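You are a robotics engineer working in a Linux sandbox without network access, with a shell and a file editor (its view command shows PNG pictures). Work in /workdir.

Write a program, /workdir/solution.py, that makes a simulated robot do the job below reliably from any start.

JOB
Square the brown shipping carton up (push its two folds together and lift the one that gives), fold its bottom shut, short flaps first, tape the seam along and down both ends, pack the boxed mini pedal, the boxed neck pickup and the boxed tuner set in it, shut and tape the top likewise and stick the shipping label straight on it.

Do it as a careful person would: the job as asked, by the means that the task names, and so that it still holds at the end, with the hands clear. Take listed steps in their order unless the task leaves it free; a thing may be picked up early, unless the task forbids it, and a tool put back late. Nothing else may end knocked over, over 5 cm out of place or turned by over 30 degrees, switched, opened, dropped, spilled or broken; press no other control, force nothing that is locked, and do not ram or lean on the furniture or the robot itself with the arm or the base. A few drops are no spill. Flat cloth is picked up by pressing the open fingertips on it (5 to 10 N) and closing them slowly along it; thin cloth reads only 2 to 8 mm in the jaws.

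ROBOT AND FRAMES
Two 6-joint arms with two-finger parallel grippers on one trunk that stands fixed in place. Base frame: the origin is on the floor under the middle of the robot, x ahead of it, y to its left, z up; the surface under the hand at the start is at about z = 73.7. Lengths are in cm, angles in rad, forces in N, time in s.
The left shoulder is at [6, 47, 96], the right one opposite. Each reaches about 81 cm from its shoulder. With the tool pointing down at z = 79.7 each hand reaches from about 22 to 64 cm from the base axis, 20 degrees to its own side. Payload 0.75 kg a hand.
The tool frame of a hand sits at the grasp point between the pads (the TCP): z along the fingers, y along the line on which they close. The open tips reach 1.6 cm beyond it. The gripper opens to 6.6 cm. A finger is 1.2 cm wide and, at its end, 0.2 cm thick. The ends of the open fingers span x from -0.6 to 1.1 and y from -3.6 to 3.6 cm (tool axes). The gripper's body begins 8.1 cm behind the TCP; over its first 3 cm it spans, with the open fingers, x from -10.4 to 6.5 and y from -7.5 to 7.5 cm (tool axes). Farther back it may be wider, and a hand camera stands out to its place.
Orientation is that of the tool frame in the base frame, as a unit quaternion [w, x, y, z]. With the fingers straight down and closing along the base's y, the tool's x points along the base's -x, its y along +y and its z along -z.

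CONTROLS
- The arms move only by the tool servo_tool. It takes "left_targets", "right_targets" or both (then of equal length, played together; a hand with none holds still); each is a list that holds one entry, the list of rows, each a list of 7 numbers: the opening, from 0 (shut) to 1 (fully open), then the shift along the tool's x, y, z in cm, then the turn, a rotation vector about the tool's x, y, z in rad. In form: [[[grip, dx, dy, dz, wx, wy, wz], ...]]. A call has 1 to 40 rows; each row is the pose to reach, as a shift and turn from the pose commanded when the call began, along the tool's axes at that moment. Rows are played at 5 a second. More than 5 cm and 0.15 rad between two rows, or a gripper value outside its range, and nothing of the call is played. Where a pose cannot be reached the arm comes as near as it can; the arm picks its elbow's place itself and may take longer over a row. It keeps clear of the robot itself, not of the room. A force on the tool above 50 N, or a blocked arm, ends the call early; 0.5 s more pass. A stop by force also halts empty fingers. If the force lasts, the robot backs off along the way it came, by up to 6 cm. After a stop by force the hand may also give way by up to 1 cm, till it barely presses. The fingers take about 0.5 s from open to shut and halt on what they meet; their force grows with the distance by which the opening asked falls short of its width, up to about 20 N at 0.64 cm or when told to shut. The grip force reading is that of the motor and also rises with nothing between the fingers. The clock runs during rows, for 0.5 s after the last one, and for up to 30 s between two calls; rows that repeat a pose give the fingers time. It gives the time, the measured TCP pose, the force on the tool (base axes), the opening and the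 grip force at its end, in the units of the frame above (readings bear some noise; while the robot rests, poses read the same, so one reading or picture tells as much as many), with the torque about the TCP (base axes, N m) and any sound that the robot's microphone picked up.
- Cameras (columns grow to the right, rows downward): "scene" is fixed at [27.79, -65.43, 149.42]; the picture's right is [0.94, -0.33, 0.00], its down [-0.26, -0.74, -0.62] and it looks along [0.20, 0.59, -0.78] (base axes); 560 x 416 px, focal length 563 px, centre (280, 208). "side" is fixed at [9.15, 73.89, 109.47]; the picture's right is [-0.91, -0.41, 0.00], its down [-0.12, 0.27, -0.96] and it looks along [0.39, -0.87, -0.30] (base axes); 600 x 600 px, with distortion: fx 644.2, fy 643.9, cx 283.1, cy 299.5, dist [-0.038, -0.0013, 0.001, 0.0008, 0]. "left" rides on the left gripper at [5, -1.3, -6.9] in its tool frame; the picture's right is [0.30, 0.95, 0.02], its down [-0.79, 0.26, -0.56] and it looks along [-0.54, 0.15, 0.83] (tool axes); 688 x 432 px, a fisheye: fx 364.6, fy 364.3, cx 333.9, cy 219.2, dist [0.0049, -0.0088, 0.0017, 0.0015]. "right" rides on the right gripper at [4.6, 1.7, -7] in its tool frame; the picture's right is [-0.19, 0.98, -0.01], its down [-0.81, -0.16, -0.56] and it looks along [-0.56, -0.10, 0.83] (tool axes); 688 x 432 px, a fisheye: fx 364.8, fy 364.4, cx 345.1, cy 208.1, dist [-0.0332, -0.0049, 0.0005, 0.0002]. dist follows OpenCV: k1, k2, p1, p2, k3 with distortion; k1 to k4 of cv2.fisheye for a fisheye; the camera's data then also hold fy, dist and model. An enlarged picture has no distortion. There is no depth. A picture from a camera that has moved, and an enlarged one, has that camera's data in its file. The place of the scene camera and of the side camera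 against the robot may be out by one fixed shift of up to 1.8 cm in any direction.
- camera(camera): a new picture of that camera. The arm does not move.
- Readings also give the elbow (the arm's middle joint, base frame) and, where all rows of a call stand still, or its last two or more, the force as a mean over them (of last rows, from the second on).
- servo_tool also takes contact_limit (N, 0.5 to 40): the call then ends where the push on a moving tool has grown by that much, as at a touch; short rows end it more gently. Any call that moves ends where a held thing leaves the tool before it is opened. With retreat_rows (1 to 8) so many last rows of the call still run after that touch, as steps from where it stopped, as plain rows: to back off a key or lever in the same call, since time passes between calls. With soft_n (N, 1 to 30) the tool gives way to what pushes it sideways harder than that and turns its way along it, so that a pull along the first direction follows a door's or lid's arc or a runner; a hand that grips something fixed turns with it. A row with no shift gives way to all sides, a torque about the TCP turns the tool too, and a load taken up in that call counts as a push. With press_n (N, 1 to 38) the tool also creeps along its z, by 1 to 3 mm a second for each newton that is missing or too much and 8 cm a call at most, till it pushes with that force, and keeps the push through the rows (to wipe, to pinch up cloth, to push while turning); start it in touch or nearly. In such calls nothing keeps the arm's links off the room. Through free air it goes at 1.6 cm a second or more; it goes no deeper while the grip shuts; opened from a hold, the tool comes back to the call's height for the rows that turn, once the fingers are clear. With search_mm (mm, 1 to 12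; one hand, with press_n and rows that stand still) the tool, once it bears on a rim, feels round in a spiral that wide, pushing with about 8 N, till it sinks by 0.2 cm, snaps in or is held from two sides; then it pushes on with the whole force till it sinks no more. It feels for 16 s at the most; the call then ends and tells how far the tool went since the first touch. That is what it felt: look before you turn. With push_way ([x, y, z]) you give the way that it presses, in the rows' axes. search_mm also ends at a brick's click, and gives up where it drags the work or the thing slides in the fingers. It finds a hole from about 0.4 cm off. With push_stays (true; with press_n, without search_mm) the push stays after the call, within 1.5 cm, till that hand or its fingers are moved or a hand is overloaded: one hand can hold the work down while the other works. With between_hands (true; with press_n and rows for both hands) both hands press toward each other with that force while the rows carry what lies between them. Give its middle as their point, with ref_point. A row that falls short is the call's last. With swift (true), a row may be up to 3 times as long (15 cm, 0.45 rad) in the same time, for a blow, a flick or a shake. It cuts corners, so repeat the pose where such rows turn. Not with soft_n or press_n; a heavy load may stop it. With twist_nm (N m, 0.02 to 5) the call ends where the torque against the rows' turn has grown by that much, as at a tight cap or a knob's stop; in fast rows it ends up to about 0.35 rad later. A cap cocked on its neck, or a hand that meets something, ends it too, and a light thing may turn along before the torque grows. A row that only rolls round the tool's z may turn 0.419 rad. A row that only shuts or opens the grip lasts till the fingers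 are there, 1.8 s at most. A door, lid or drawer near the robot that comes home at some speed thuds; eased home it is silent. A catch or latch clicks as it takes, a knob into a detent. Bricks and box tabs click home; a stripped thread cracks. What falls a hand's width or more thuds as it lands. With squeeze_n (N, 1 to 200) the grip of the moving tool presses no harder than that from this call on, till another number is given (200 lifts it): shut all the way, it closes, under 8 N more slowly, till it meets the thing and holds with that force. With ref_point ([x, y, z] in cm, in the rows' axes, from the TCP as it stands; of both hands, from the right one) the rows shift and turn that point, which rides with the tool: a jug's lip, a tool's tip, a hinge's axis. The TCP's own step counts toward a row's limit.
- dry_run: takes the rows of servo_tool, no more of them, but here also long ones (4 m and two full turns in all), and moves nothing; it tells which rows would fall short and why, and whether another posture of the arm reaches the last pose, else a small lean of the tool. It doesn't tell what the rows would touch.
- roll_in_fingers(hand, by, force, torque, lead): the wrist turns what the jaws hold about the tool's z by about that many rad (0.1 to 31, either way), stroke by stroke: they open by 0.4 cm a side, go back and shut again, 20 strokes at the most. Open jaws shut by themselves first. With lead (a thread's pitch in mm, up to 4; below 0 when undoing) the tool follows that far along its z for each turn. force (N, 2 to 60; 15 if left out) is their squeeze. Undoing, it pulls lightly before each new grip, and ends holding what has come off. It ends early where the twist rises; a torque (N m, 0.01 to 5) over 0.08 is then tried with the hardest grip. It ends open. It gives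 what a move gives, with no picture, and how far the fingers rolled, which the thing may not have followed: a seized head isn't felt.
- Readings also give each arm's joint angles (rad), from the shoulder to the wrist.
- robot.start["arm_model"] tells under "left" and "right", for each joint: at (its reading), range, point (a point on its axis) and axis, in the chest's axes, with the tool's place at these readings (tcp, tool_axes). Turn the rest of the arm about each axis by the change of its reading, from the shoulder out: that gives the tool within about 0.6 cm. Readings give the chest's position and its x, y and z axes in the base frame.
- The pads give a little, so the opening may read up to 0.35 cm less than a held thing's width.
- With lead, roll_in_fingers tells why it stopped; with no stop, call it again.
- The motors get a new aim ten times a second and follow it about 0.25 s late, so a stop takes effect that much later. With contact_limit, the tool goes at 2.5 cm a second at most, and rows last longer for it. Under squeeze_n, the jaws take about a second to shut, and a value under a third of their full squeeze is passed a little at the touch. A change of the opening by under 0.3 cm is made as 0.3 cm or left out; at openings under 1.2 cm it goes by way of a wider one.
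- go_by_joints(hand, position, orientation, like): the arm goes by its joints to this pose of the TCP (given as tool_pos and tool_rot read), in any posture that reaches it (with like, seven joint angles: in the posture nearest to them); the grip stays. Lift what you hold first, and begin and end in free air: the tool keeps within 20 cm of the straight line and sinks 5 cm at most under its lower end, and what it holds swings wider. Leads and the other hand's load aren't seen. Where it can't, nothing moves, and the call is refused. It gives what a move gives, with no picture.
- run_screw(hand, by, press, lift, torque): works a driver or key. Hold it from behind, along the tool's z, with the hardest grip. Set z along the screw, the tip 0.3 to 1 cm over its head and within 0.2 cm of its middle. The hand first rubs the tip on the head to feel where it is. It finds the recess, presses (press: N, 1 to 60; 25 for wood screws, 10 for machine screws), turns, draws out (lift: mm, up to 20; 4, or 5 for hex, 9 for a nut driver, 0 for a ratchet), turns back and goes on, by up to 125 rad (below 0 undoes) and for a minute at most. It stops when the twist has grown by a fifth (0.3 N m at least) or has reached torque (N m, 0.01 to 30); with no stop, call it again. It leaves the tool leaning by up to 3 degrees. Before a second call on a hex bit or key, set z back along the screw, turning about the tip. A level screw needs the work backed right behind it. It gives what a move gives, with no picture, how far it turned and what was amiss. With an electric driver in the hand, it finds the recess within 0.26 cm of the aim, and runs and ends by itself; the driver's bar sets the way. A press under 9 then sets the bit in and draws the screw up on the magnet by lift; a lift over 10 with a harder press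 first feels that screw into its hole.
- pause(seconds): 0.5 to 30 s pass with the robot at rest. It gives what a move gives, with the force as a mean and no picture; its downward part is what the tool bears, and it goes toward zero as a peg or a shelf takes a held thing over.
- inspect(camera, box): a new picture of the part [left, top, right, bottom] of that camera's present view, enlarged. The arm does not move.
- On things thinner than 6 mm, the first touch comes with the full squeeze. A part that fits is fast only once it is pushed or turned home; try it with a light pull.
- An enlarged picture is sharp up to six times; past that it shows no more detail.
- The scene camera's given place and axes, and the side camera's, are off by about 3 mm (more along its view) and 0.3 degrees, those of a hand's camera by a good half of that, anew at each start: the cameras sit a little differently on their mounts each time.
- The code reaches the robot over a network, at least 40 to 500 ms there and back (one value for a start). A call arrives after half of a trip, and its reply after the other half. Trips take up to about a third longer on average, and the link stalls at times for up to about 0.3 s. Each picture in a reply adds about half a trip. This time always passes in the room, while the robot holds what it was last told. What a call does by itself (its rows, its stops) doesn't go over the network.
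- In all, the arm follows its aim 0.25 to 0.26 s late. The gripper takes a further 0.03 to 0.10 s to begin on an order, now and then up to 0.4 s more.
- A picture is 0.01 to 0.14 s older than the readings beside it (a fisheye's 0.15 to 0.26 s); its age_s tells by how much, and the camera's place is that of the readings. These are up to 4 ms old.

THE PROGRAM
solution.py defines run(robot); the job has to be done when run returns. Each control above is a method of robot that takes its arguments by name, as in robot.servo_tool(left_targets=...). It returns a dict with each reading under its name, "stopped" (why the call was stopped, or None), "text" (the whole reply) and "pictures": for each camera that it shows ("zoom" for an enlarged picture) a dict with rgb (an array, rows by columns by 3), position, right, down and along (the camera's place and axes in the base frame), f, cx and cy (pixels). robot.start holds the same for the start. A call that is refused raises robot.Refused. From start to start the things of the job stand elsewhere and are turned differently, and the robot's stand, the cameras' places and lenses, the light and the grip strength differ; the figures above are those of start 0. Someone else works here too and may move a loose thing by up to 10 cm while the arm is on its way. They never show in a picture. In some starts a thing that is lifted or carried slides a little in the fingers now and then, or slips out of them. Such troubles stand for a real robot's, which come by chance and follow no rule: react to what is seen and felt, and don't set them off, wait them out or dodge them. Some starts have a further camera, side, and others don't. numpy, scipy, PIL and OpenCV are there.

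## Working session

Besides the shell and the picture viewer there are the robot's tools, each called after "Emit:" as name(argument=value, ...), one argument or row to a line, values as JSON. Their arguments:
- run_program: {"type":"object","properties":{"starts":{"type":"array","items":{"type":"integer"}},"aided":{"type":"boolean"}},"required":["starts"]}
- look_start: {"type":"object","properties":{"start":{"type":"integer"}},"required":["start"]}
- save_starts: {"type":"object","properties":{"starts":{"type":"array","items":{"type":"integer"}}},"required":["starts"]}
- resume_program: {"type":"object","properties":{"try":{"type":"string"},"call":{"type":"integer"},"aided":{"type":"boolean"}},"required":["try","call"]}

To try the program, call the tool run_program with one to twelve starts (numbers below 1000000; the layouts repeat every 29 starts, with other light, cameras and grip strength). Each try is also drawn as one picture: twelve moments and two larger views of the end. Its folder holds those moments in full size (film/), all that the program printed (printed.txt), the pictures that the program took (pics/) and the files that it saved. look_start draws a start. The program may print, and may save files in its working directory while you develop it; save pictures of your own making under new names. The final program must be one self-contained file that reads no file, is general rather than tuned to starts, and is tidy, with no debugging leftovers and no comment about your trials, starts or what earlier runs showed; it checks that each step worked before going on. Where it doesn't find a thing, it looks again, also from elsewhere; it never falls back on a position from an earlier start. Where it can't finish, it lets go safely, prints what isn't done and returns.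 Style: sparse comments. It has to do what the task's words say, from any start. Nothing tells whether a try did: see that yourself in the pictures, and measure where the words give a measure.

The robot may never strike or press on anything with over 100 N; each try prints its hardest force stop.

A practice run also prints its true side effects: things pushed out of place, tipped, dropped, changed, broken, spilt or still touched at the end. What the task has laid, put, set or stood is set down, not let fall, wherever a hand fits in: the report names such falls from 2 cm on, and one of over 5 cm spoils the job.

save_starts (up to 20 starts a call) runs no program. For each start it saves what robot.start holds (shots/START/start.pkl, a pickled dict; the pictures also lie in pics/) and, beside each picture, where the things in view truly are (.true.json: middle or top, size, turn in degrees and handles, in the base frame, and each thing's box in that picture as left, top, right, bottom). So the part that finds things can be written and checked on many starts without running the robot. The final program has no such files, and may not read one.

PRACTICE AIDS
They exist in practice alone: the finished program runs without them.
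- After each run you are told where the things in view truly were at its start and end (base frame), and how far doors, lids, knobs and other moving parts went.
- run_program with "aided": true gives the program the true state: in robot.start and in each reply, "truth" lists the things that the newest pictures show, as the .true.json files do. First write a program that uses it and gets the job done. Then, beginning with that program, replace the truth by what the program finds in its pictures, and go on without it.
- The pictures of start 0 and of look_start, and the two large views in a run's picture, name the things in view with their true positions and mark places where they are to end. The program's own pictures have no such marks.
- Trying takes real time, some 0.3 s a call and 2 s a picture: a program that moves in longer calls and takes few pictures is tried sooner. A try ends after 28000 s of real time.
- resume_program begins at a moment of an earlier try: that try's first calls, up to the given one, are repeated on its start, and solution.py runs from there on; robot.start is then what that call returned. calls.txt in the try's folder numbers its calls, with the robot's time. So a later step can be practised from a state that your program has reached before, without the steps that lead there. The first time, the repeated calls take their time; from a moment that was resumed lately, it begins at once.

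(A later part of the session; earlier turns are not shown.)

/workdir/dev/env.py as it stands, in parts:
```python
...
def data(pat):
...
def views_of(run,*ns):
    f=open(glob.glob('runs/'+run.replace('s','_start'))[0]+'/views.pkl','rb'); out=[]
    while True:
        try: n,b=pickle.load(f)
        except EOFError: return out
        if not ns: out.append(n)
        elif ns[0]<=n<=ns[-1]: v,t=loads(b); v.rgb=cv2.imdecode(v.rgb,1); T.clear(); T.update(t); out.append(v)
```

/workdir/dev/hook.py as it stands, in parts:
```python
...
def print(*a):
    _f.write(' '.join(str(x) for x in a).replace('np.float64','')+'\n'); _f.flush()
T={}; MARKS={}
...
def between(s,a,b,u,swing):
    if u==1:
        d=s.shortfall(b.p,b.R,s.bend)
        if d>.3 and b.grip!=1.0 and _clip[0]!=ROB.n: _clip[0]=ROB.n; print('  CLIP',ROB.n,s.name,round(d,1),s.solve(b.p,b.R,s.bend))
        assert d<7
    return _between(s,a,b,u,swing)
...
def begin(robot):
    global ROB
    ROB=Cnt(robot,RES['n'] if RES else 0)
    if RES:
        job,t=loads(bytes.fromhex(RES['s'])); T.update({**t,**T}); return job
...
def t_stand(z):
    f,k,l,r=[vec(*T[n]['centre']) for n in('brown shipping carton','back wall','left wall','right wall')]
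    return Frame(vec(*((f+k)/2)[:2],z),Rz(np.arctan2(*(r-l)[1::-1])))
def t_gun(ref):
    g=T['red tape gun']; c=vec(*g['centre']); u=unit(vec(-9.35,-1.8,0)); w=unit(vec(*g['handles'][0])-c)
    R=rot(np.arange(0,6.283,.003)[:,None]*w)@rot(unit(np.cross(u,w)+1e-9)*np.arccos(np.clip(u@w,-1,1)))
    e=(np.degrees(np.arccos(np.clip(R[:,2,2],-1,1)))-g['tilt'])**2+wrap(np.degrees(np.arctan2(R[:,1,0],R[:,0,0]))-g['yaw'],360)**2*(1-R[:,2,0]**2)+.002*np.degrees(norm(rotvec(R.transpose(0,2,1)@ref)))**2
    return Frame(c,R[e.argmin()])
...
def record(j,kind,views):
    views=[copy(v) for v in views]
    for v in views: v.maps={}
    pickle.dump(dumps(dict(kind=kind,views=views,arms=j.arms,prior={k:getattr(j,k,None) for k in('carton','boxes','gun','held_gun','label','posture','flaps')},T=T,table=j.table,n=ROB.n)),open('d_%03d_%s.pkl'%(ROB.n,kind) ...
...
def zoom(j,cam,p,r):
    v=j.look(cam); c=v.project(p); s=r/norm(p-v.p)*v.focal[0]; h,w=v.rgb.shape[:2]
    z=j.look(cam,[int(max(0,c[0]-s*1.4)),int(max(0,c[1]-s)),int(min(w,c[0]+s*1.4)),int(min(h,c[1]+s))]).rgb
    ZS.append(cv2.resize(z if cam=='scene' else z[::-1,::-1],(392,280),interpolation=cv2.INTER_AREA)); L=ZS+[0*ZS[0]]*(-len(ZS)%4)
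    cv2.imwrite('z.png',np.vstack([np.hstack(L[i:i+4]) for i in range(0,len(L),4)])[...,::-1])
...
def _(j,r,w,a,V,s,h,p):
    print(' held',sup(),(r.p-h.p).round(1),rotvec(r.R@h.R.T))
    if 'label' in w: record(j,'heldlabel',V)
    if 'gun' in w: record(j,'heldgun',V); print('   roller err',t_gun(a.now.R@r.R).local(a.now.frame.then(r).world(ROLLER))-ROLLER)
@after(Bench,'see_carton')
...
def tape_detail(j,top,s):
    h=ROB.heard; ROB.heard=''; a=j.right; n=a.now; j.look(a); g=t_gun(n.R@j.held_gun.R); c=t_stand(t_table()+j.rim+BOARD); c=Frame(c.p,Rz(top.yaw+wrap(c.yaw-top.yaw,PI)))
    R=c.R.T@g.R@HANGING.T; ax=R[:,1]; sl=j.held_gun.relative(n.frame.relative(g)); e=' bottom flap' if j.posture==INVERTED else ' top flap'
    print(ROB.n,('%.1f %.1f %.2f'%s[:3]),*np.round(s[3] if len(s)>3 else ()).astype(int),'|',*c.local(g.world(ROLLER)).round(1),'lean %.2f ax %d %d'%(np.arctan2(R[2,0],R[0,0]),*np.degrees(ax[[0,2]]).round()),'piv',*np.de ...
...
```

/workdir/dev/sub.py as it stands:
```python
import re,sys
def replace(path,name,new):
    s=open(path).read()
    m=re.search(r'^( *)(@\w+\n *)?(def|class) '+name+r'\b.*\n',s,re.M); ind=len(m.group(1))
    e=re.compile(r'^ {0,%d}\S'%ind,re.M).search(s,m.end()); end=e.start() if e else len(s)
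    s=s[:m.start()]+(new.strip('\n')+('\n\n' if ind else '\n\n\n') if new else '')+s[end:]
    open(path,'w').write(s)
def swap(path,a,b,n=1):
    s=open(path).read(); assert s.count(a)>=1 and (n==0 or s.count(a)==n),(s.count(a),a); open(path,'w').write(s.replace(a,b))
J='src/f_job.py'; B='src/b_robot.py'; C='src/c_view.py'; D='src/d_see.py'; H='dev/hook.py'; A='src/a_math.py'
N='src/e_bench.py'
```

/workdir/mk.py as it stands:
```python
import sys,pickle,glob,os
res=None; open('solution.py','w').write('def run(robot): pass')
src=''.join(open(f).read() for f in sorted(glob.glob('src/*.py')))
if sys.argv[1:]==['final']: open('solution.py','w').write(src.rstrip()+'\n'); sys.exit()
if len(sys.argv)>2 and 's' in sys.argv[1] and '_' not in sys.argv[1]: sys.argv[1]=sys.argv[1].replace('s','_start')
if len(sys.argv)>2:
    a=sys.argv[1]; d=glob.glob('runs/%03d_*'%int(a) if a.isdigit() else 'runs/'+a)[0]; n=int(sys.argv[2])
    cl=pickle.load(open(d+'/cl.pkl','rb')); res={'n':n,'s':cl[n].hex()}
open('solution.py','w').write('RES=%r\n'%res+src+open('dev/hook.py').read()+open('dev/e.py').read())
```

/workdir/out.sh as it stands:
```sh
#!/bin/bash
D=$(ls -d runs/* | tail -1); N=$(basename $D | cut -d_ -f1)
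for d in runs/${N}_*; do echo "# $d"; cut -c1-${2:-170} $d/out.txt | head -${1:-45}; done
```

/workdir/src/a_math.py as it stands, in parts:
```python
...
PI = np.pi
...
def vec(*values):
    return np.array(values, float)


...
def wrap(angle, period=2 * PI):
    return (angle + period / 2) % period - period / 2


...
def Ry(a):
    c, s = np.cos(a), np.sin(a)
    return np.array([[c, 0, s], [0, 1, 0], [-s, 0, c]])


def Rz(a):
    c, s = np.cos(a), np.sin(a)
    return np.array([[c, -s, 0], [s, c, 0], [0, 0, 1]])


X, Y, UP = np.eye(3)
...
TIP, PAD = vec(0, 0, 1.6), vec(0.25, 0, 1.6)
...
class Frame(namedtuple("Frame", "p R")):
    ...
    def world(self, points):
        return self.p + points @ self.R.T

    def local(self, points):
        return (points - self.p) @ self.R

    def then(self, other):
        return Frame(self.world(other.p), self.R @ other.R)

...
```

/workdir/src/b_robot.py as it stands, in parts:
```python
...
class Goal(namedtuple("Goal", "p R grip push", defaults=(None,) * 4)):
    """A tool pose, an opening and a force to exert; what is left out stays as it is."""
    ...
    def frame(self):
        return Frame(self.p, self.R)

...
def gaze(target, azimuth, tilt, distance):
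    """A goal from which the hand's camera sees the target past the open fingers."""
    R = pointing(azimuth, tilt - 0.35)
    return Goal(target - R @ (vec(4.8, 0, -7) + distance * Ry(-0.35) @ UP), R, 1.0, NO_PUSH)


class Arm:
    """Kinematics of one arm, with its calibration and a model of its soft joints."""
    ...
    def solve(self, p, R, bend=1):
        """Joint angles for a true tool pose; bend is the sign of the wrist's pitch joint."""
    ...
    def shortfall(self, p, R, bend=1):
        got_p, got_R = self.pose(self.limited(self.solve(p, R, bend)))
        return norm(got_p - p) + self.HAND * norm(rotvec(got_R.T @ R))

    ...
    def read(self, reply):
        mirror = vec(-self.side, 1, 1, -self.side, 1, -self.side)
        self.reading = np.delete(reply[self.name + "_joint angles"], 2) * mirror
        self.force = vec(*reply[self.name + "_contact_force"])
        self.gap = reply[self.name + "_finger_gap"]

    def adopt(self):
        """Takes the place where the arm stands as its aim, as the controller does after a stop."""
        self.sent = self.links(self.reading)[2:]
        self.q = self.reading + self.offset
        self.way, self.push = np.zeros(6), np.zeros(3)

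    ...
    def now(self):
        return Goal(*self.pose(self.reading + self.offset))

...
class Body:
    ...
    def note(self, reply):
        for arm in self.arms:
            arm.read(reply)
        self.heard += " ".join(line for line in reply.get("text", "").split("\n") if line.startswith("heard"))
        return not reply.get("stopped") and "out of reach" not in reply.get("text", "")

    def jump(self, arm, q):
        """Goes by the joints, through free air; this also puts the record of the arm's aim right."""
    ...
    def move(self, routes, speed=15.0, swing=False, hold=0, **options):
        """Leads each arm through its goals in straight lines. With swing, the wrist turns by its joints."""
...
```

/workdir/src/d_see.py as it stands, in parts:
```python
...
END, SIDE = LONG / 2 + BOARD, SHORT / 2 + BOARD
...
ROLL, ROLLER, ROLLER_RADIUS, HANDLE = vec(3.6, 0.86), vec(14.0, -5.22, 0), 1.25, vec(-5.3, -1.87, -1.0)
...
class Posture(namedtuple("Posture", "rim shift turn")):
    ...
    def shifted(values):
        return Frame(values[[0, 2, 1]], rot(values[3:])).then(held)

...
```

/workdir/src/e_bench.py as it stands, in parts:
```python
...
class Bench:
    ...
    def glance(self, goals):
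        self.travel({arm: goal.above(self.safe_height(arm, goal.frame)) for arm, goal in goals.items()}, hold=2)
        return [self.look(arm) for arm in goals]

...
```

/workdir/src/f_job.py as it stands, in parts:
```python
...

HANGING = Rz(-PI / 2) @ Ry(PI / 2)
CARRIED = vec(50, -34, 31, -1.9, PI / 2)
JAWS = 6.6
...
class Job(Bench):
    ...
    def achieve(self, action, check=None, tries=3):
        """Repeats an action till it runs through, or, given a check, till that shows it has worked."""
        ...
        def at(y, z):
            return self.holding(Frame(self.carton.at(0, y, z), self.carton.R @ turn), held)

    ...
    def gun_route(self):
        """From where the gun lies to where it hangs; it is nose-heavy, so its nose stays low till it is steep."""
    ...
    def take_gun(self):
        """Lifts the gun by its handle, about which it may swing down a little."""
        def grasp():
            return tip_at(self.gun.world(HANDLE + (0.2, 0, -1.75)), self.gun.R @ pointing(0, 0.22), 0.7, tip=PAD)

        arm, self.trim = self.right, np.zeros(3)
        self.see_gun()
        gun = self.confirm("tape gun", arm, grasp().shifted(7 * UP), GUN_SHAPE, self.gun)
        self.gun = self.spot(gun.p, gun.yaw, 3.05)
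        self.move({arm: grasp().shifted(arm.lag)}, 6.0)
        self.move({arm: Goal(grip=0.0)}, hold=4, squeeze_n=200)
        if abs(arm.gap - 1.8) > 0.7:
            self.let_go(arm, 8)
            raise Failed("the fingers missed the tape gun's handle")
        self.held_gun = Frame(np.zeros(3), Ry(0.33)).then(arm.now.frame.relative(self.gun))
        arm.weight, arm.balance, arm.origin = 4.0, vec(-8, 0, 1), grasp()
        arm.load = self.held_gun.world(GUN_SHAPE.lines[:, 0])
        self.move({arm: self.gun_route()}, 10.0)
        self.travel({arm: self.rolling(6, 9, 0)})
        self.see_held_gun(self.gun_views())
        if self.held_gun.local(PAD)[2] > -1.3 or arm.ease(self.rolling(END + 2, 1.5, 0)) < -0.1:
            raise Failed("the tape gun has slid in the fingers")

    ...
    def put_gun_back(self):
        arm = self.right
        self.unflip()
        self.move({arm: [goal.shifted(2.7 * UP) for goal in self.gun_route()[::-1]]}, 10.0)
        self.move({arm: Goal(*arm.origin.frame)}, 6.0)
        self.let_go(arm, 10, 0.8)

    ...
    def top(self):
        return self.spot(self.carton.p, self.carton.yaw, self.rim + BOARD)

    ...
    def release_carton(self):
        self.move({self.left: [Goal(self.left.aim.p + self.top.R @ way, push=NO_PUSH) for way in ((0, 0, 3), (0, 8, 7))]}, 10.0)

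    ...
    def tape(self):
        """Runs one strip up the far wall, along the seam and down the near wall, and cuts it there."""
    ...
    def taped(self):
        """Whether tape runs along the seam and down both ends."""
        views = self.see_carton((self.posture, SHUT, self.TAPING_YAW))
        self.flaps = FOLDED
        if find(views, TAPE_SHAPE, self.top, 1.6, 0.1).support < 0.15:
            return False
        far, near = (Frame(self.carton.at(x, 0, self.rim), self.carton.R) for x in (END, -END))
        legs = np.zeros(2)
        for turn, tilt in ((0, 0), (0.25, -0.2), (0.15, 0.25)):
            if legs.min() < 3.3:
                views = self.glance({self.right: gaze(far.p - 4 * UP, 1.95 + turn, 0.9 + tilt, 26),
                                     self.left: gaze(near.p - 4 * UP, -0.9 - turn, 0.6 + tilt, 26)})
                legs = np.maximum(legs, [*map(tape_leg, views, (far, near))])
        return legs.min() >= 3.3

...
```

View /workdir/m.png

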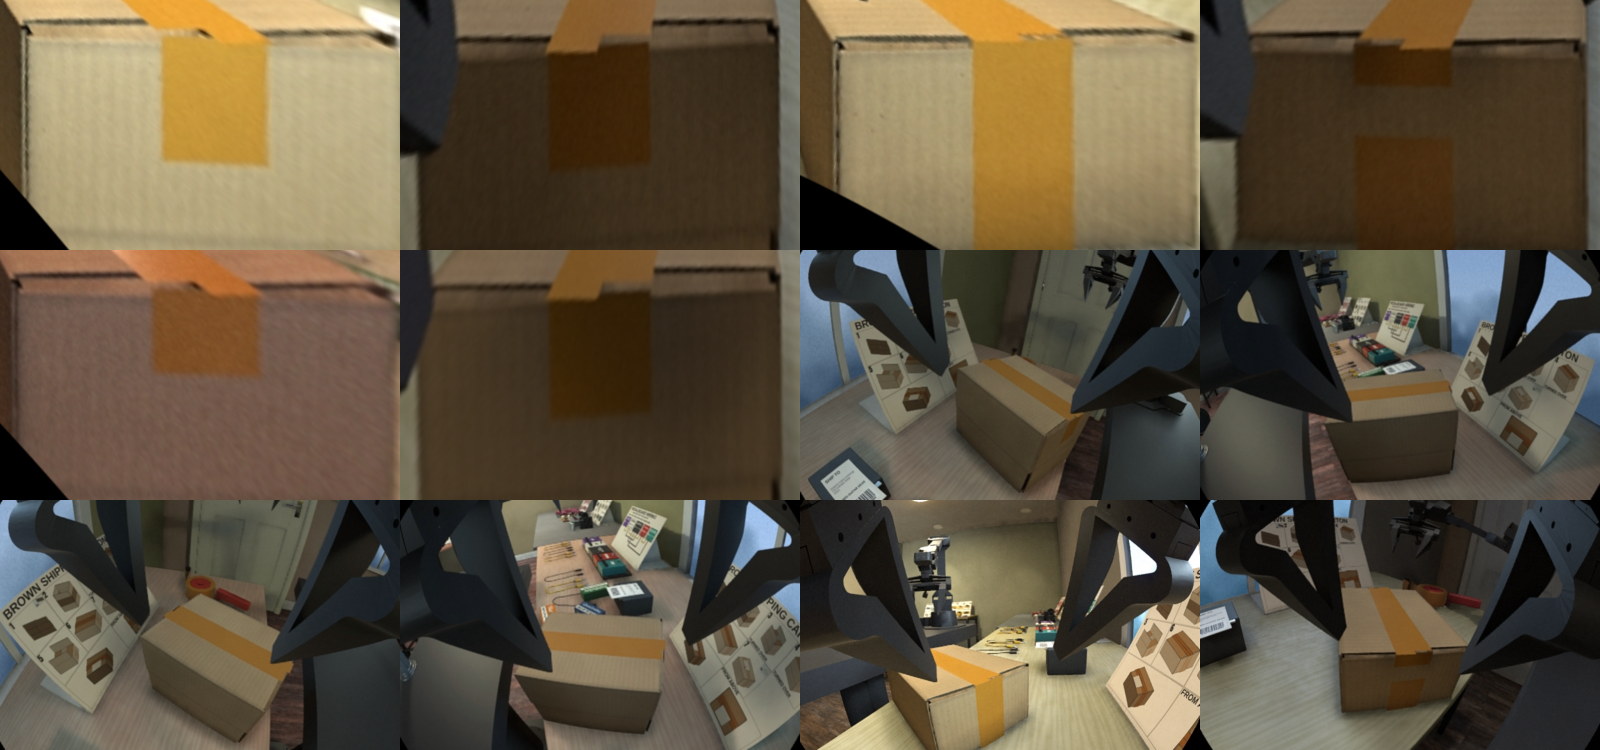

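```bash
cd /workdir && python3 - <<'E'
exec(open('dev/env.py').read())
a,l=Arm('right'),Arm('left')
for z in (88.6,80.3):
  for turn,tilt in ((0, 0), (0.25, -0.2), (0.15, 0.25),(-.15,0),(0,-.2),(-.1,-.3)):
    g=gaze(vec(51.7,-11.7,z),1.95+turn,.9+tilt,26); h=gaze(vec(28.6,-3.8,z),-.9-turn,.6+tilt,26)
    print(z,turn,tilt,round(a.shortfall(g.p,g.R),1),round(a.shortfall(g.p+6*UP,g.R),1),a.solve(g.p,g.R),g.p.round(),'|',round(l.shortfall(h.p,h.R),1))
E
cat > dev/e.py <<'E'
tape_report=lambda j,top,s: s[0]<-5 and tape_detail(j,top,s)
def run(robot):
    j=begin(robot); j.achieve(j.take_gun); j.tape()
E
python3 mk.py 107s19 447
```

```text
88.6 0 0 0.0 2.3 [ 0.25  0.9   0.4   0.57  1.87 -1.53] [ 56. -23. 101.] | 0.0
88.6 0.25 -0.2 4.7 7.4 [ 0.37  0.9   0.31  0.37  1.99 -1.68] [ 57. -20. 104.] | 0.0
88.6 0.15 0.25 3.0 4.7 [ 0.16  1.07  0.31  0.81  1.97 -1.69] [ 59. -25.  98.] | 0.0
88.6 -0.15 0 0.0 0.0 [ 0.25  0.63  0.88  0.55  1.61 -1.53] [ 55. -24. 101.] | 0.0
88.6 0 -0.2 1.0 3.8 [ 0.36  0.87  0.31  0.38  1.94 -1.45] [ 55. -21. 104.] | 0.0
88.6 -0.1 -0.3 0.5 3.5 [ 0.43  0.84  0.31  0.27  1.94 -1.32] [ 54. -20. 104.] | 0.9
80.3 0 0 0.0 0.0 [ 0.25  0.82  0.81  0.54  1.58 -1.72] [ 56. -23.  93.] | 0.0
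80.3 0.25 -0.2 1.8 3.8 [ 0.37  1.02  0.31  0.36  1.88 -1.73] [ 57. -20.  95.] | 0.0
80.3 0.15 0.25 1.4 2.4 [ 0.16  1.2   0.31  0.78  1.88 -1.79] [ 59. -25.  89.] | 0.0
80.3 -0.15 0 0.0 0.0 [ 0.25  0.66  1.11  0.56  1.39 -1.66] [ 55. -24.  93.] | 0.0
80.3 0 -0.2 0.0 0.0 [ 0.36  0.79  0.74  0.35  1.61 -1.57] [ 55. -21.  95.] | 0.0
80.3 -0.1 -0.3 0.0 0.0 [ 0.43  0.72  0.82  0.25  1.56 -1.42] [ 54. -20.  96.] | 0.0
```

Emit:
resume_program(
  try="107_start19",
  call=447,
  aided=true,
)

```text
start 19: the program ran to its end; ended at 972 s after 73 calls; force stops 0; side effects: ship gun is still touched; picture: runs/108_start19/film.png
truly, at the start (base frame, cm): brown shipping carton middle [45.7, -3.4, 73.9], turned -83.0 degrees; boxed mini pedal middle [49.0, 23.1, 75.8], turned 107.0 degrees; brown shipping carton inside top [41.3, -3.9, 82.5], turned -83.0 degrees; boxed neck pickup middle [38.2, 17.3, 75.5], turned 72.0 degrees; boxed tuner set middle [62.6, 8.5, 75.6], turned -95.0 degrees; shipping label middle [59.7, 23.0, 81.2], turned -83.0 degrees; power plug middle [42.9, 38.5, 74.2], turned -83.0 degrees; power lead middle [32.5, 39.8, 73.9]; power plug middle [42.3, 43.6, 74.2], turned -83.0 degrees; brown shipping carton back bottom flap middle [38.4, -21.4, 74.8], turned to 0.0 degrees (shut 90.0, open 0.0); brown shipping carton front bottom flap middle [36.4, -4.5, 73.9], turned to 0.0 degrees (shut 90.0, open 0.0); label feeder middle [62.3, 23.3, 77.4], turned -83.0 degrees; brown shipping carton left bottom flap middle [36.4, -1.0, 74.5], turned to 0.0 degrees (shut 90.0, open 0.0); patch plug middle [39.8, 47.6, 74.4], turned -106.0 degrees; brown shipping carton right bottom flap middle [39.2, -24.8, 74.2], turned to -0.0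 degrees (shut 90.0, open 0.0); brown shipping carton back wall middle [47.8, -20.3, 74.8], turned to 178.0 degrees (shut 90.0, open 0.0)
truly, at the end (base frame, cm): brown shipping carton middle [37.8, -14.3, 78.9], turned 151.0 degrees; boxed mini pedal middle [43.2, -4.2, 76.1], turned -119.0 degrees; brown shipping carton inside top [42.1, -6.8, 74.5], turned 151.0 degrees; boxed neck pickup middle [38.8, -11.7, 76.2], turned -29.0 degrees; boxed tuner set middle [43.3, -4.6, 80.1], turned 60.0 degrees; shipping label middle [59.7, 23.0, 81.2], turned -83.0 degrees; red tape gun middle [26.5, 1.9, 105.7], turned -35.0 degrees; brown shipping carton back top flap middle [43.7, -2.7, 84.0], turned to 90.3 degrees (shut 90.0, open 0.0); brown shipping carton back wall middle [45.8, 1.1, 78.9], turned to 92.2 degrees (shut 90.0, open 0.0); label feeder middle [62.3, 23.3, 77.4], turned -83.0 degrees; brown shipping carton right top flap middle [35.0, -2.6, 83.6], turned to 90.0 degrees (shut 90.0, open 0.0); brown shipping carton left top flap middle [48.6, -10.6, 83.6], turned to 90.0 degrees (shut 90.0, open 0.0); brown shipping carton back bottom flap middle [43.7, -2.7, 73.9], turned to 90.0 degrees (shut 90.0, open 0.0); brown shipping carton front top flap middle [39.9, -10.6, 84.0], turned to 90.1 degrees (shut 90.0, open 0.0); brown shipping carton right wall middle [31.2, -0.6, 78.9], turned to 87.8 degrees (shut 90.0, open 0.0); brown shipping carton right bottom flap middle [35.0, -2.6, 74.2], turned to 89.7 degrees (shut 90.0, open 0.0)
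truly, parts that move: brown shipping carton back bottom flap turns from 90 (shut) to 0 (open) degrees: 0 at the start, 0 to 90.3 on the way, 90 at the end; brown shipping carton front bottom flap turns from 90 (shut) to 0 (open) degrees: 0 at the start, -1.1 to 90.3 on the way, 90 at the end; brown shipping carton left bottom flap turns from 90 (shut) to 0 (open) degrees: 0 at the start, 0 to 149.7 on the way, 89.7 at the end; brown shipping carton right bottom flap turns from 90 (shut) to 0 (open) degrees: -0 at the start, -0 to 148.2 on the way, 89.7 at the end; brown shipping carton back wall turns from 90 (shut) to 0 (open) degrees: 178 at the start, 45 to 178 on the way, 92.2 at the end; brown shipping carton right wall turns from 90 (shut) to 0 (open) degrees: 2 at the start, 2 to 135 on the way, 87.8 at the end; brown shipping carton left wall turns from 90 (shut) to 0 (open) degrees: 2 at the start, 2 to 135 on the way, 87.8 at the end; brown shipping carton back top flap turns from 90 (shut) to 0 (open) degrees: 0 at the start, -1.1 to 90.3 on the way, 90.3 at the end
```

```bash
cd /workdir && ./out.sh 70 200
```

```text
# runs/108_start19
 see gun 449 [0.4, 0.26] [-0.  0. -0.] 0.3
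 confirm [0.34] [-0.   0.3  0.1] -1.5
 held [0.41] [-0.1  0.1 -0.2] [ 0.08  0.03 -0.07]
   roller err [ 0.2   0.02 -0.17]
 track [0.47] [0.1 0. ]
 held [0.27] [0.1 0.9 0.5] [-0.01  0.01 -0.1 ]
   roller err [0.48 1.29 0.13]
  CLIP 477 right 1.4 [0.92 0.11 1.75 0.14 0.3  3.09]
479 -7.0 1.2 0.00 -1 -8 | -8.0 -0.2 0.8 lean -0.02 ax -3 -1 piv -1 0 -3 c 0.1 0.0 rrrrrrrrr
481 -7.0 1.9 -0.10 0 0 | -8.3 0.6 2.1 lean -0.16 ax 2 10 piv 2 0 -3 c 0.1 0.0 
484 -7.0 1.9 0.60 | -8.8 0.6 1.5 lean 0.53 ax 1 1 piv 1 0 -3 c 0.1 0.0 
 held [0.38] [-0.1 -0.7 -0.3] [-0.    0.02  0.07]
   roller err [ 0.24 -0.08 -0.05]
 track [0.27] [-0.   0.1]
493 -6.0 1.2 0.60 0 -8 | -10.1 -6.1 1.1 lean 0.45 ax 12 -18 piv 2 -22 -9 c -0.0 0.1 r
495 -11.5 1.2 0.60 -1 -8 | -16.9 -6.9 0.5 lean 0.41 ax 12 -20 piv 1 -23 -8 c -0.0 0.1 S
497 -14.3 -0.6 1.10 | -17.7 -5.9 -1.8 lean 0.96 ax 20 -10 piv 1 -22 -8 c -0.0 0.1 
499 -13.1 -0.6 1.10 | -16.9 -6.1 -2.0 lean 0.95 ax 20 -10 piv 2 -22 -8 c -0.0 0.1 
 held [0.31] [-0.5 -0.7 -1.7] [ 0.01 -0.4   0.1 ]
   roller err [ 0.31 -0.    0.01]
 track [0.31] [ 0.4 -0. ]
508 -14.1 -0.5 1.10 | -14.5 0.1 -1.5 lean 1.08 ax 0 -1 piv 0 0 -1 c 0.4 -0.0 
510 -12.6 -0.5 1.10 6 0 | -14.0 0.2 -2.6 lean 1.00 ax 0 0 piv 1 0 -5 c 0.4 -0.0 r
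512 -12.6 -2.2 1.10 6 -1 | -13.9 -0.1 -3.4 lean 0.99 ax 2 1 piv 2 -2 -5 c 0.4 -0.0 r
514 -12.6 -4.0 1.10 6 -1 | -14.0 -0.2 -5.3 lean 0.99 ax 4 1 piv 3 -2 -5 c 0.4 -0.0 r
516 -13.1 -4.0 0.90 6 0 | -14.1 -0.6 -5.9 lean 0.80 ax 5 0 piv 3 -3 -6 c 0.4 -0.0 rS
518 -15.6 4.0 0.80 | -17.8 -0.3 2.5 lean 0.68 ax 5 0 piv 4 -3 -6 c 0.4 -0.0 
 tape
```

```bash
cd /workdir && sed -n 492,506p runs/107_start19/calls.txt | cut -c1-150; grep -A16 'folding the top' runs/107_start19/out.txt | tail -9 | cut -c1-100; cat > dev/e.py <<'E'
def run(robot):
    j=begin(robot); j.body.note(robot.start)
    for a in j.arms: a.adopt()
    j.held_gun=Frame(np.zeros(3),j.right.now.R.T@j.top.R@Ry(-1.1)@HANGING)
    tape_detail(j,j.top,(0,0,0)); print(j.right.q,j.right.force,j.top.local(j.right.now.p),j.top.local(j.left.tip))
    p=j.top.at(-END-2,0,0); zoom(j,'scene',p,12)
    j.body.jump(j.left,j.left.q); j.release_carton()
    j.glance({j.left:gaze(p,-2.05,1.25,30)}); zoom(j,j.left,p,11); zoom(j,j.right,p-4*UP,6)
E
python3 mk.py 107s19 447
```

```text
492 940.7 s servo_tool
493 945.9 s servo_tool
494 947.4 s servo_tool
495 949.8 s servo_tool
496 952.6 s servo_tool
497 952.6 s camera
498 956.2 s servo_tool
499 956.3 s camera
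500 960.1 s servo_tool
501 962.5 s servo_tool
502 963.5 s servo_tool
503 965.0 s servo_tool
504 965.9 s servo_tool
505 967.1 s servo_tool
506 968.7 s servo_tool
   roller err [0.51 1.32 0.39]
 held [0.37] [-0.1 -0.8 -0.1] [0.01 0.02 0.06]
   roller err [0.27 0.13 0.13]
 track [0.29] [0.1 0.1]
 held [0.36] [-0.1 -0.4  0.2] [ 0.05 -0.    0.09]
   roller err [ 0.15 -0.19  0.2 ]
 track [0.23] [ 0.1 -0. ]
 tape -0.0 -0.0r 0.0r 0.0r -0.0 -0.1r -0.1r 0.1r -0.1r -0.1r 0.2 0.2 0.1r -0.3r 0.1 0.2 0.1 0.1r 0.0
 see up 521 [0.37] [41.7 -6.6] -0.51 [90. 90. 90. 90.] -2.3 ([90, 90, 90, 90], '[-0.1  0.   0. ] 0.2
```

Emit:
resume_program(
  try="107_start19",
  call=505,
  aided=true,
)

```text
start 19: the program ran to its end; ended at 974 s after 12 calls; force stops 0; side effects: ship gun is still touched; picture: runs/109_start19/film.png
truly, at the start (base frame, cm): brown shipping carton middle [45.7, -3.4, 73.9], turned -83.0 degrees; boxed mini pedal middle [49.0, 23.1, 75.8], turned 107.0 degrees; brown shipping carton inside top [41.3, -3.9, 82.5], turned -83.0 degrees; boxed neck pickup middle [38.2, 17.3, 75.5], turned 72.0 degrees; boxed tuner set middle [62.6, 8.5, 75.6], turned -95.0 degrees; shipping label middle [59.7, 23.0, 81.2], turned -83.0 degrees; power plug middle [42.9, 38.5, 74.2], turned -83.0 degrees; power lead middle [32.5, 39.8, 73.9]; power plug middle [42.3, 43.6, 74.2], turned -83.0 degrees; brown shipping carton back bottom flap middle [38.4, -21.4, 74.8], turned to 0.0 degrees (shut 90.0, open 0.0); brown shipping carton front bottom flap middle [36.4, -4.5, 73.9], turned to 0.0 degrees (shut 90.0, open 0.0); label feeder middle [62.3, 23.3, 77.4], turned -83.0 degrees; brown shipping carton left bottom flap middle [36.4, -1.0, 74.5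], turned to 0.0 degrees (shut 90.0, open 0.0); patch plug middle [39.8, 47.6, 74.4], turned -106.0 degrees; brown shipping carton right bottom flap middle [39.2, -24.8, 74.2], turned to -0.0 degrees (shut 90.0, open 0.0); brown shipping carton back wall middle [47.8, -20.3, 74.8], turned to 178.0 degrees (shut 90.0, open 0.0)
truly, at the end (base frame, cm): brown shipping carton middle [39.5, -15.1, 78.9], turned 152.0 degrees; shipping label middle [59.7, 23.0, 81.2], turned -83.0 degrees; red tape gun middle [22.8, 3.2, 91.1], turned -45.0 degrees; brown shipping carton right wall middle [32.6, -1.6, 78.9], turned to 87.8 degrees (shut 90.0, open 0.0); brown shipping carton right top flap middle [36.5, -3.5, 83.6], turned to 90.0 degrees (shut 90.0, open 0.0); brown shipping carton back wall middle [47.2, 0.5, 78.9], turned to 92.2 degrees (shut 90.0, open 0.0); brown shipping carton back top flap middle [45.1, -3.3, 84.0], turned to 90.3 degrees (shut 90.0, open 0.0); brown shipping carton right bottom flap middle [36.5, -3.5, 74.2], turned to 89.7 degrees (shut 90.0, open 0.0); power plug middle [42.9, 38.5, 74.2], turned -83.0 degrees; label feeder middle [62.3, 23.3, 77.4], turned -83.0 degrees; brown shipping carton back bottom flap middle [45.1, -3.3, 73.9], turned to 90.0 degrees (shut 90.0, open 0.0); power lead middle [32.5, 39.8, 73.9]; brown shipping carton front top flap middle [41.6, -11.3, 84.0], turned to 90.1 degrees (shut 90.0, open 0.0); power plug middle [42.3, 43.6, 74.2], turned -83.0 degrees; brown shipping carton left top flap middle [50.2, -11.2, 83.6], turned to 90.0 degrees (shut 90.0, open 0.0); brown shipping carton front bottom flap middle [41.6, -11.3, 73.9], turned to 90.0 degrees (shut 90.0, open 0.0)
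truly, parts that move: brown shipping carton back bottom flap turns from 90 (shut) to 0 (open) degrees: 0 at the start, 0 to 90 on the way, 90 at the end; brown shipping carton front bottom flap turns from 90 (shut) to 0 (open) degrees: 0 at the start, 0 to 90 on the way, 90 at the end; brown shipping carton left bottom flap turns from 90 (shut) to 0 (open) degrees: 0 at the start, 0 to 89.7 on the way, 89.7 at the end; brown shipping carton right bottom flap turns from 90 (shut) to 0 (open) degrees: -0 at the start, -0 to 89.7 on the way, 89.7 at the end; brown shipping carton back wall turns from 90 (shut) to 0 (open) degrees: 178 at the start, 92.2 to 178 on the way, 92.2 at the end; brown shipping carton front top flap turns from 90 (shut) to 0 (open) degrees: 50.8 at the start, 50.8 to 90.2 on the way, 90.1 at the end; brown shipping carton back top flap turns from 90 (shut) to 0 (open) degrees: 47.5 at the start, 47.5 to 90.3 on the way, 90.3 at the end; brown shipping carton right top flap turns from 90 (shut) to 0 (open) degrees: 88.9 at the start, 88.9 to 90 on the way, 90 at the end
```

```bash
cd /workdir && ./out.sh 70 200; cp $(ls -d runs/* | tail -1)/z.png m.png
```

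```text
# runs/109_start19
448 0.0 0.0 0.00 | -14.1 -2.6 -5.6 lean 1.02 ax 16 4 piv 12 -12 -6 c 0.1 0.0 
[ 1.68  0.7   1.6   1.42 -1.17  1.14] [-6.6  0.8  1.6] [-27.55   1.88   8.01] [1.9  4.72 0.04]
```

View /workdir/m.png

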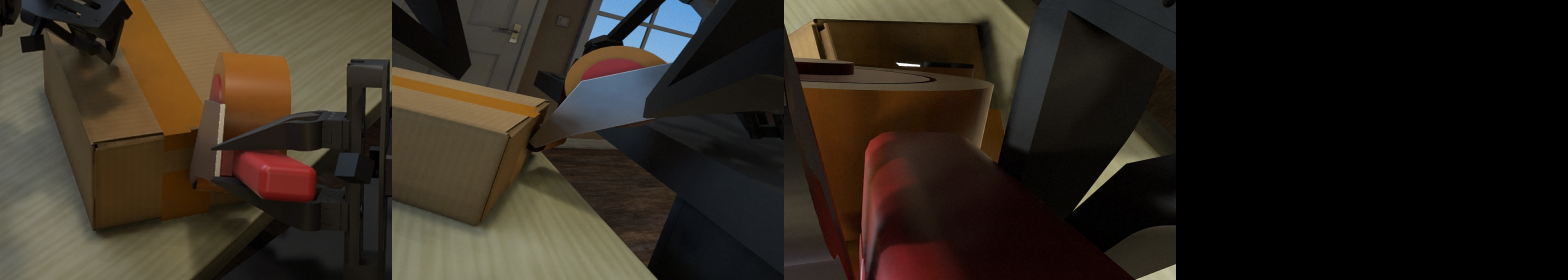

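```bash
cd /workdir && cat > dev/e.py <<'E'
def run(robot):
    j=begin(robot); j.body.note(robot.start)
    for a in j.arms: a.adopt()
    j.held_gun=Frame(np.zeros(3),j.right.now.R.T@j.top.R@Ry(-1.1)@HANGING)
    tape_detail(j,j.top,(0,0,0)); g=t_gun(j.right.now.R@j.held_gun.R); print(j.right.gap,robot.start['right_finger_force'],j.top.local(j.right.now.p),'tcp in gun',g.local(j.right.now.p),'tool z in gun',j.right.now.R[:,2]@g.R)
E
python3 mk.py 107s19 447; python3 - <<'E'
exec(open('dev/env.py').read())
for s,a,b in ((19,447,515),(19,160,230),(4,460,525),(5,479,545),(2,391,460)):
  out=[]
  for n in [n for n in views_of('107s%d'%s) if a+6<n<b]:
    v,=views_of('107s%d'%s,n)
    if not v.arm or 'red tape gun' not in T: continue
    c=t_stand(74); c=Frame(c.p,Rz(wrap(c.yaw,PI))); g=t_gun(c.R@Ry(-.5)@HANGING)
    out.append('%d: y%.1f %s'%(n,c.local(g.world(ROLLER))[1],np.degrees(g.R[:,2]@c.R)[[0,2]].round()))
  print(s,*out)
E
```

```text
19 458: y-0.6 [1. 2.] 460: y-0.6 [1. 2.] 462: y-0.6 [1. 2.] 465: y-0.6 [1. 2.] 471: y0.1 [1. 1.] 486: y0.6 [-1. -1.] 488: y0.6 [-1. -1.] 497: y0.6 [-0. -1.] 499: y0.6 [-0. -1.]
19 171: y0.1 [ 6. -2.] 173: y0.1 [ 6. -2.] 175: y0.1 [ 6. -2.] 178: y-0.2 [ 6. -2.] 184: y0.6 [-2.  1.] 199: y1.0 [-1. -2.] 201: y0.9 [-1. -2.] 210: y0.4 [-3. -1.] 212: y0.4 [-3. -1.]
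4 471: y1.1 [ 2. -3.] 473: y1.1 [ 2. -3.] 475: y1.1 [ 2. -3.] 478: y1.1 [ 3. -3.] 484: y1.5 [-0. -3.] 499: y-0.6 [1. 2.] 501: y-0.6 [1. 2.] 510: y-0.4 [-11.  -9.] 512: y-0.4 [-11.  -9.]
5 490: y-0.5 [ 1. -0.] 492: y-0.5 [ 1. -0.] 494: y-0.5 [ 1. -0.] 497: y-0.7 [ 4. -0.] 503: y0.1 [ 3. -0.] 518: y0.3 [-0. -2.] 520: y0.3 [-0. -2.] 529: y0.1 [-3. -2.] 531: y0.1 [-3. -2.]
2 402: y0.5 [ 1. -0.] 404: y0.5 [ 1. -0.] 406: y1.0 [-3. -1.] 409: y1.0 [-3. -1.] 415: y0.1 [ 2. -0.] 430: y-0.1 [ 1. -1.] 432: y-0.1 [ 1. -1.] 442: y0.0 [0. 0.] 444: y0.0 [0. 0.]
```

Emit:
resume_program(
  try="107_start19",
  call=501,
  aided=true,
)

```text
start 19: the program ran to its end; ended at 963 s after 1 calls; force stops 0; side effects: ship box back top is still touched; ship gun is still touched; picture: runs/110_start19/film.png
truly, at the start (base frame, cm): brown shipping carton middle [45.7, -3.4, 73.9], turned -83.0 degrees; boxed mini pedal middle [49.0, 23.1, 75.8], turned 107.0 degrees; brown shipping carton inside top [41.3, -3.9, 82.5], turned -83.0 degrees; boxed neck pickup middle [38.2, 17.3, 75.5], turned 72.0 degrees; boxed tuner set middle [62.6, 8.5, 75.6], turned -95.0 degrees; shipping label middle [59.7, 23.0, 81.2], turned -83.0 degrees; power plug middle [42.9, 38.5, 74.2], turned -83.0 degrees; power lead middle [32.5, 39.8, 73.9]; power plug middle [42.3, 43.6, 74.2], turned -83.0 degrees; brown shipping carton back bottom flap middle [38.4, -21.4, 74.8], turned to 0.0 degrees (shut 90.0, open 0.0); brown shipping carton front bottom flap middle [36.4, -4.5, 73.9], turned to 0.0 degrees (shut 90.0, open 0.0); label feeder middle [62.3, 23.3, 77.4], turned -83.0 degrees; brown shipping carton left bottom flap middle [36.4, -1.0, 74.5], turned to 0.0 degrees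 (shut 90.0, open 0.0); patch plug middle [39.8, 47.6, 74.4], turned -106.0 degrees; brown shipping carton right bottom flap middle [39.2, -24.8, 74.2], turned to -0.0 degrees (shut 90.0, open 0.0); brown shipping carton back wall middle [47.8, -20.3, 74.8], turned to 178.0 degrees (shut 90.0, open 0.0)
truly, at the end (base frame, cm): brown shipping carton middle [37.8, -14.3, 78.9], turned 151.0 degrees; shipping label middle [59.7, 23.0, 81.2], turned -83.0 degrees; brown shipping carton back top flap middle [43.7, -2.6, 84.0], turned to 90.3 degrees (shut 90.0, open 0.0); brown shipping carton back wall middle [45.8, 1.1, 78.9], turned to 92.2 degrees (shut 90.0, open 0.0); red tape gun middle [21.9, 5.2, 94.4], turned -29.0 degrees; brown shipping carton left top flap middle [48.6, -10.6, 83.6], turned to 90.0 degrees (shut 90.0, open 0.0); brown shipping carton front top flap middle [39.9, -10.6, 84.0], turned to 90.2 degrees (shut 90.0, open 0.0); brown shipping carton right top flap middle [35.0, -2.6, 83.6], turned to 90.0 degrees (shut 90.0, open 0.0); brown shipping carton left wall middle [52.4, -12.6, 78.9], turned to 87.8 degrees (shut 90.0, open 0.0); brown shipping carton front bottom flap middle [39.9, -10.6, 73.9], turned to 90.0 degrees (shut 90.0, open 0.0); brown shipping carton right wall middle [31.2, -0.6, 78.9], turned to 87.8 degrees (shut 90.0, open 0.0); label feeder middle [62.3, 23.3, 77.4], turned -83.0 degrees; leaflet middle [84.7, -10.3, 86.9], turned -83.0 degrees; power lead middle [32.5, 39.8, 73.9]; power plug middle [42.9, 38.5, 74.2], turned -83.0 degrees
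truly, parts that move: brown shipping carton back bottom flap turns from 90 (shut) to 0 (open) degrees: 0 at the start, 0 to 0 on the way, 0 at the end; brown shipping carton front bottom flap turns from 90 (shut) to 0 (open) degrees: 0 at the start, 0 to 90 on the way, 90 at the end; brown shipping carton left bottom flap turns from 90 (shut) to 0 (open) degrees: 0 at the start, 0 to 89.7 on the way, 89.7 at the end; brown shipping carton right bottom flap turns from 90 (shut) to 0 (open) degrees: -0 at the start, -0 to -0 on the way, -0 at the end; brown shipping carton back wall turns from 90 (shut) to 0 (open) degrees: 178 at the start, 92.2 to 178 on the way, 92.2 at the end; brown shipping carton front top flap turns from 90 (shut) to 0 (open) degrees: 50.8 at the start, 50.8 to 90.2 on the way, 90.2 at the end; brown shipping carton back top flap turns from 90 (shut) to 0 (open) degrees: 47.5 at the start, 47.5 to 90.3 on the way, 90.3 at the end; brown shipping carton right top flap turns from 90 (shut) to 0 (open) degrees: 88.9 at the start, 88.9 to 90 on the way, 90 at the end
```

```bash
cd /workdir && ./out.sh 70 200
```

```text
# runs/110_start19
448 0.0 0.0 0.00 | -14.4 0.6 -2.4 lean 0.98 ax 0 1 piv 1 0 -7 c 0.1 0.0 
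1.96 33.1 [-28.52   2.    11.18] tcp in gun [-5.17 -2.19 -1.38] tool z in gun [ 0.51  0.09 -0.86]
```

```bash
cd /workdir && python3 - <<'E'
exec(open('dev/env.py').read())
last=None
for n,d in data('107*/*heldgun 101*/*heldgun'):
    a=d['arms'][1]; g=t_gun(a.now.R@d['prior']['held_gun'].R); z=a.now.R[:,2]@g.R; e=UP@d['prior']['held_gun'].R
    k=n.split()[0],d['prior']['posture']
    if k!=last: print('\n',k[0],g.local(a.now.p).round(1),end=' '); last=k
    print('%.2f/%.2f'%(np.arctan2(z[0],-z[2]),np.arctan2(e[0],-e[2])),end=' ')
E
```

```text
 101s0 [-5.3 -1.5 -1.5] 0.58/0.55 0.60/0.57 0.59/0.60 0.59/0.60 0.57/0.55 0.60/0.56 0.58/0.59 0.58/0.59 
 101s0 [-4.9 -1.5 -1.3] 0.22/0.55 0.27/0.21 0.23/0.22 0.23/0.25 
 101s1 [-5.6 -2.  -0.2] 0.46/0.55 0.46/0.47 0.46/0.46 0.43/0.48 
 101s17 [-5.1 -1.7 -1.4] 0.25/0.55 0.24/0.23 0.24/0.22 0.23/0.25 
 101s17 [-5.6 -1.7 -1.6] 0.48/0.55 0.48/0.46 0.50/0.46 0.50/0.51 
 101s2 [-4.8 -1.8  3.8] 0.24/0.55 
 101s4 [-5.7 -2.  -1. ] 0.61/0.55 0.68/0.62 0.69/0.70 0.67/0.70 
 101s4 [-5.4 -1.9 -1.6] 0.55/0.55 0.58/0.55 0.57/0.58 0.52/0.58 
 101s5 [-5.5 -1.9 -1.6] 0.55/0.55 0.55/0.55 0.55/0.54 0.50/0.55 
 101s6 [-5.  -1.9 -1.2] 0.55/0.55 0.57/0.55 0.57/0.57 0.51/0.58 
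 101s6 [-5.3 -1.9 -0.6] 0.62/0.55 0.72/0.62 0.72/0.72 0.71/0.73 
 107s0 [-5.1 -1.6 -1.5] 0.56/0.56 0.60/0.56 0.60/0.58 0.59/0.59 
 107s1 [-5.6 -1.9 -1. ] 0.63/0.55 0.73/0.63 0.73/0.75 0.73/0.74 
 107s1 [-6.  -1.9 -0.9] 0.63/0.55 0.68/0.64 0.68/0.69 0.55/0.68 
 107s19 [-5.  -2.3 -1.2] 0.58/0.55 0.58/0.59 0.58/0.57 0.57/0.60 
 107s19 [-5.  -2.2 -1.3] 0.51/0.55 0.52/0.53 0.52/0.52 0.53/0.53 0.49/0.55 0.51/0.50 0.51/0.50 0.22/0.53 0.51/0.55 0.51/0.51 0.52/0.50 0.17/0.54 
 107s2 [-5.1 -1.7 -0.7] 0.50/0.55 0.57/0.50 0.58/0.56 0.55/0.59 
 107s2 [-5.5 -1.7 -0.8] 0.55/0.55 0.57/0.56 0.57/0.55 0.58/0.57 
 107s4 [-5.5 -1.8 -1.6] 0.55/0.55 0.57/0.55 0.56/0.57 0.49/0.57 
 107s4 [-5.4 -2.  -1.2] 0.60/0.55 0.66/0.59 0.64/0.67 0.57/0.66 
 107s5 [-5.3 -1.8 -1.6] 0.51/0.55 0.52/0.51 0.51/0.50 0.52/0.52 
 107s5 [-5.4 -1.9 -1.6] 0.55/0.55 0.56/0.55 0.57/0.55 0.55/0.57 
 107s6 [-5.2 -1.8 -1.1] 0.55/0.55 0.57/0.56 0.57/0.57 0.51/0.58 
 107s6 [-5.2 -1.7 -1.2] 0.56/0.55 0.58/0.56 0.58/0.59 0.53/0.59 
```

```bash
cd /workdir && python3 - <<'E'
exec(open('dev/sub.py').read())
swap(J,'''HANGING = Rz(-PI / 2) @ Ry(PI / 2)
''','''HANGING = Rz(-PI / 2) @ Ry(PI / 2 + 0.19)  # canted, so that a push on the roller keeps the handle against the hand
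''')
swap(J,'''        self.move({arm: Goal(grip=0.0)}, hold=4, squeeze_n=200)
        if abs(arm.gap - 1.8)''','''        self.move({arm: Goal(grip=0.0)}, hold=4, squeeze_n=11)
        if abs(arm.gap - 1.8)''')
swap(J,'''        self.move({arm: self.gun_route()}, 10.0)
''','''        self.move({arm: grasp().shifted(6 * UP)}, 6.0, hold=2)
        self.move({arm: Goal(grip=0.0)}, hold=2, squeeze_n=200)
        self.move({arm: self.gun_route()[1:]}, 10.0)
''')
swap(J,'"""Lifts the gun by its handle, about which it may swing down a little."""','"""Lifts the gun with a light grip at first, so that it swings till its handle rests against the hand."""')
swap(J,"for turn, tilt in ((0, 0), (0.25, -0.2), (0.15, 0.25)):","for turn, tilt in ((-0.1, 0), (0.05, -0.15), (0, 0.2)):")
swap(H,"if d>.3 and b.grip!=1.0 and","if d>.3 and (b.grip!=1.0 or d>5) and")
swap(H,"assert d<7","assert d<7 or b.grip==1.0")
swap(H,"R=c.R.T@g.R@HANGING.T;","R=c.R.T@g.R@(Rz(-PI/2)@Ry(PI/2)).T;")
swap(H,"    if 'gun' in w: record(j,'heldgun',V); print('   roller err',t_gun(a.now.R@r.R).local(a.now.frame.then(r).world(ROLLER))-ROLLER)","    if 'gun' in w: record(j,'heldgun',V); print('   roller err',T and t_gun(a.now.R@r.R).local(a.now.frame.then(r).world(ROLLER))-ROLLER,'piv %.2f pad %.1f'%(np.arctan2(r.R[2,0],-r.R[2,2]),r.local(PAD)[2]))")
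E
cat > dev/e.py <<'E'
tape_report=tape_detail
def run(robot):
    j=begin(robot); j.achieve(j.take_gun); j.tape(); j.put_gun_back(); j.taped()
E
python3 mk.py 107s19 447
```

```text
(no output)
```

Emit:
resume_program(
  try="107_start19",
  call=447,
  aided=true,
)

```text
start 19: the program crashed; ended at 954 s after 48 calls; force stops 0; side effects: none; picture: runs/111_start19/film.png
truly, at the start (base frame, cm): brown shipping carton middle [45.7, -3.4, 73.9], turned -83.0 degrees; boxed mini pedal middle [49.0, 23.1, 75.8], turned 107.0 degrees; brown shipping carton inside top [41.3, -3.9, 82.5], turned -83.0 degrees; boxed neck pickup middle [38.2, 17.3, 75.5], turned 72.0 degrees; boxed tuner set middle [62.6, 8.5, 75.6], turned -95.0 degrees; shipping label middle [59.7, 23.0, 81.2], turned -83.0 degrees; power plug middle [42.9, 38.5, 74.2], turned -83.0 degrees; power lead middle [32.5, 39.8, 73.9]; power plug middle [42.3, 43.6, 74.2], turned -83.0 degrees; brown shipping carton back bottom flap middle [38.4, -21.4, 74.8], turned to 0.0 degrees (shut 90.0, open 0.0); brown shipping carton front bottom flap middle [36.4, -4.5, 73.9], turned to 0.0 degrees (shut 90.0, open 0.0); label feeder middle [62.3, 23.3, 77.4], turned -83.0 degrees; brown shipping carton left bottom flap middle [36.4, -1.0, 74.5], turned to 0.0 degrees (shut 90.0, open 0.0); patch plug middle [39.8, 47.6, 74.4], turned -106.0 degrees; brown shipping carton right bottom flap middle [39.2, -24.8, 74.2], turned to -0.0 degrees (shut 90.0, open 0.0); brown shipping carton back wall middle [47.8, -20.3, 74.8], turned to 178.0 degrees (shut 90.0, open 0.0)
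truly, at the end (base frame, cm): brown shipping carton middle [37.8, -14.3, 78.9], turned 151.0 degrees; boxed neck pickup middle [38.8, -11.7, 76.2], turned -29.0 degrees; boxed tuner set middle [43.3, -4.6, 80.1], turned 60.0 degrees; shipping label middle [59.7, 23.0, 81.2], turned -83.0 degrees; brown shipping carton front top flap middle [39.5, -11.4, 86.7], turned to 50.8 degrees (shut 90.0, open 0.0); brown shipping carton back top flap middle [44.2, -1.7, 86.9], turned to 47.5 degrees (shut 90.0, open 0.0); brown shipping carton left top flap middle [48.6, -10.6, 83.7], turned to 88.9 degrees (shut 90.0, open 0.0); brown shipping carton right top flap middle [35.0, -2.6, 83.7], turned to 88.9 degrees (shut 90.0, open 0.0); brown shipping carton left wall middle [52.4, -12.6, 78.9], turned to 87.8 degrees (shut 90.0, open 0.0); brown shipping carton back wall middle [45.8, 1.1, 78.9], turned to 92.3 degrees (shut 90.0, open 0.0); brown shipping carton left bottom flap middle [48.6, -10.6, 74.2], turned to 89.7 degrees (shut 90.0, open 0.0); brown shipping carton front bottom flap middle [39.9, -10.6, 73.9], turned to 90.0 degrees (shut 90.0, open 0.0); brown shipping carton right wall middle [31.2, -0.6, 78.9], turned to 87.8 degrees (shut 90.0, open 0.0)
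truly, parts that move: brown shipping carton back bottom flap turns from 90 (shut) to 0 (open) degrees: 0 at the start, 0 to 0 on the way, 0 at the end; brown shipping carton front bottom flap turns from 90 (shut) to 0 (open) degrees: 0 at the start, 0 to 90 on the way, 90 at the end; brown shipping carton left bottom flap turns from 90 (shut) to 0 (open) degrees: 0 at the start, 0 to 89.7 on the way, 89.7 at the end; brown shipping carton right bottom flap turns from 90 (shut) to 0 (open) degrees: -0 at the start, -0 to -0 on the way, -0 at the end; brown shipping carton back wall turns from 90 (shut) to 0 (open) degrees: 178 at the start, 92.3 to 178 on the way, 92.3 at the end; brown shipping carton front top flap turns from 90 (shut) to 0 (open) degrees: 50.8 at the start, 50.8 to 50.8 on the way, 50.8 at the end; brown shipping carton back top flap turns from 90 (shut) to 0 (open) degrees: 47.5 at the start, 47.5 to 47.5 on the way, 47.5 at the end; brown shipping carton right top flap turns from 90 (shut) to 0 (open) degrees: 88.9 at the start, 88.9 to 88.9 on the way, 88.9 at the end
Traceback (most recent call last):
  File "solution.py", line 2033, in run
    j=begin(robot); j.achieve(j.take_gun); j.tape(); j.put_gun_back(); j.taped()
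                    ~~~~~~~~~^^^^^^^^^^^^
  File "solution.py", line 1084, in achieve
    raise Failed(reason)
<run_path>.Failed: the tape gun was not seen in the hand
```

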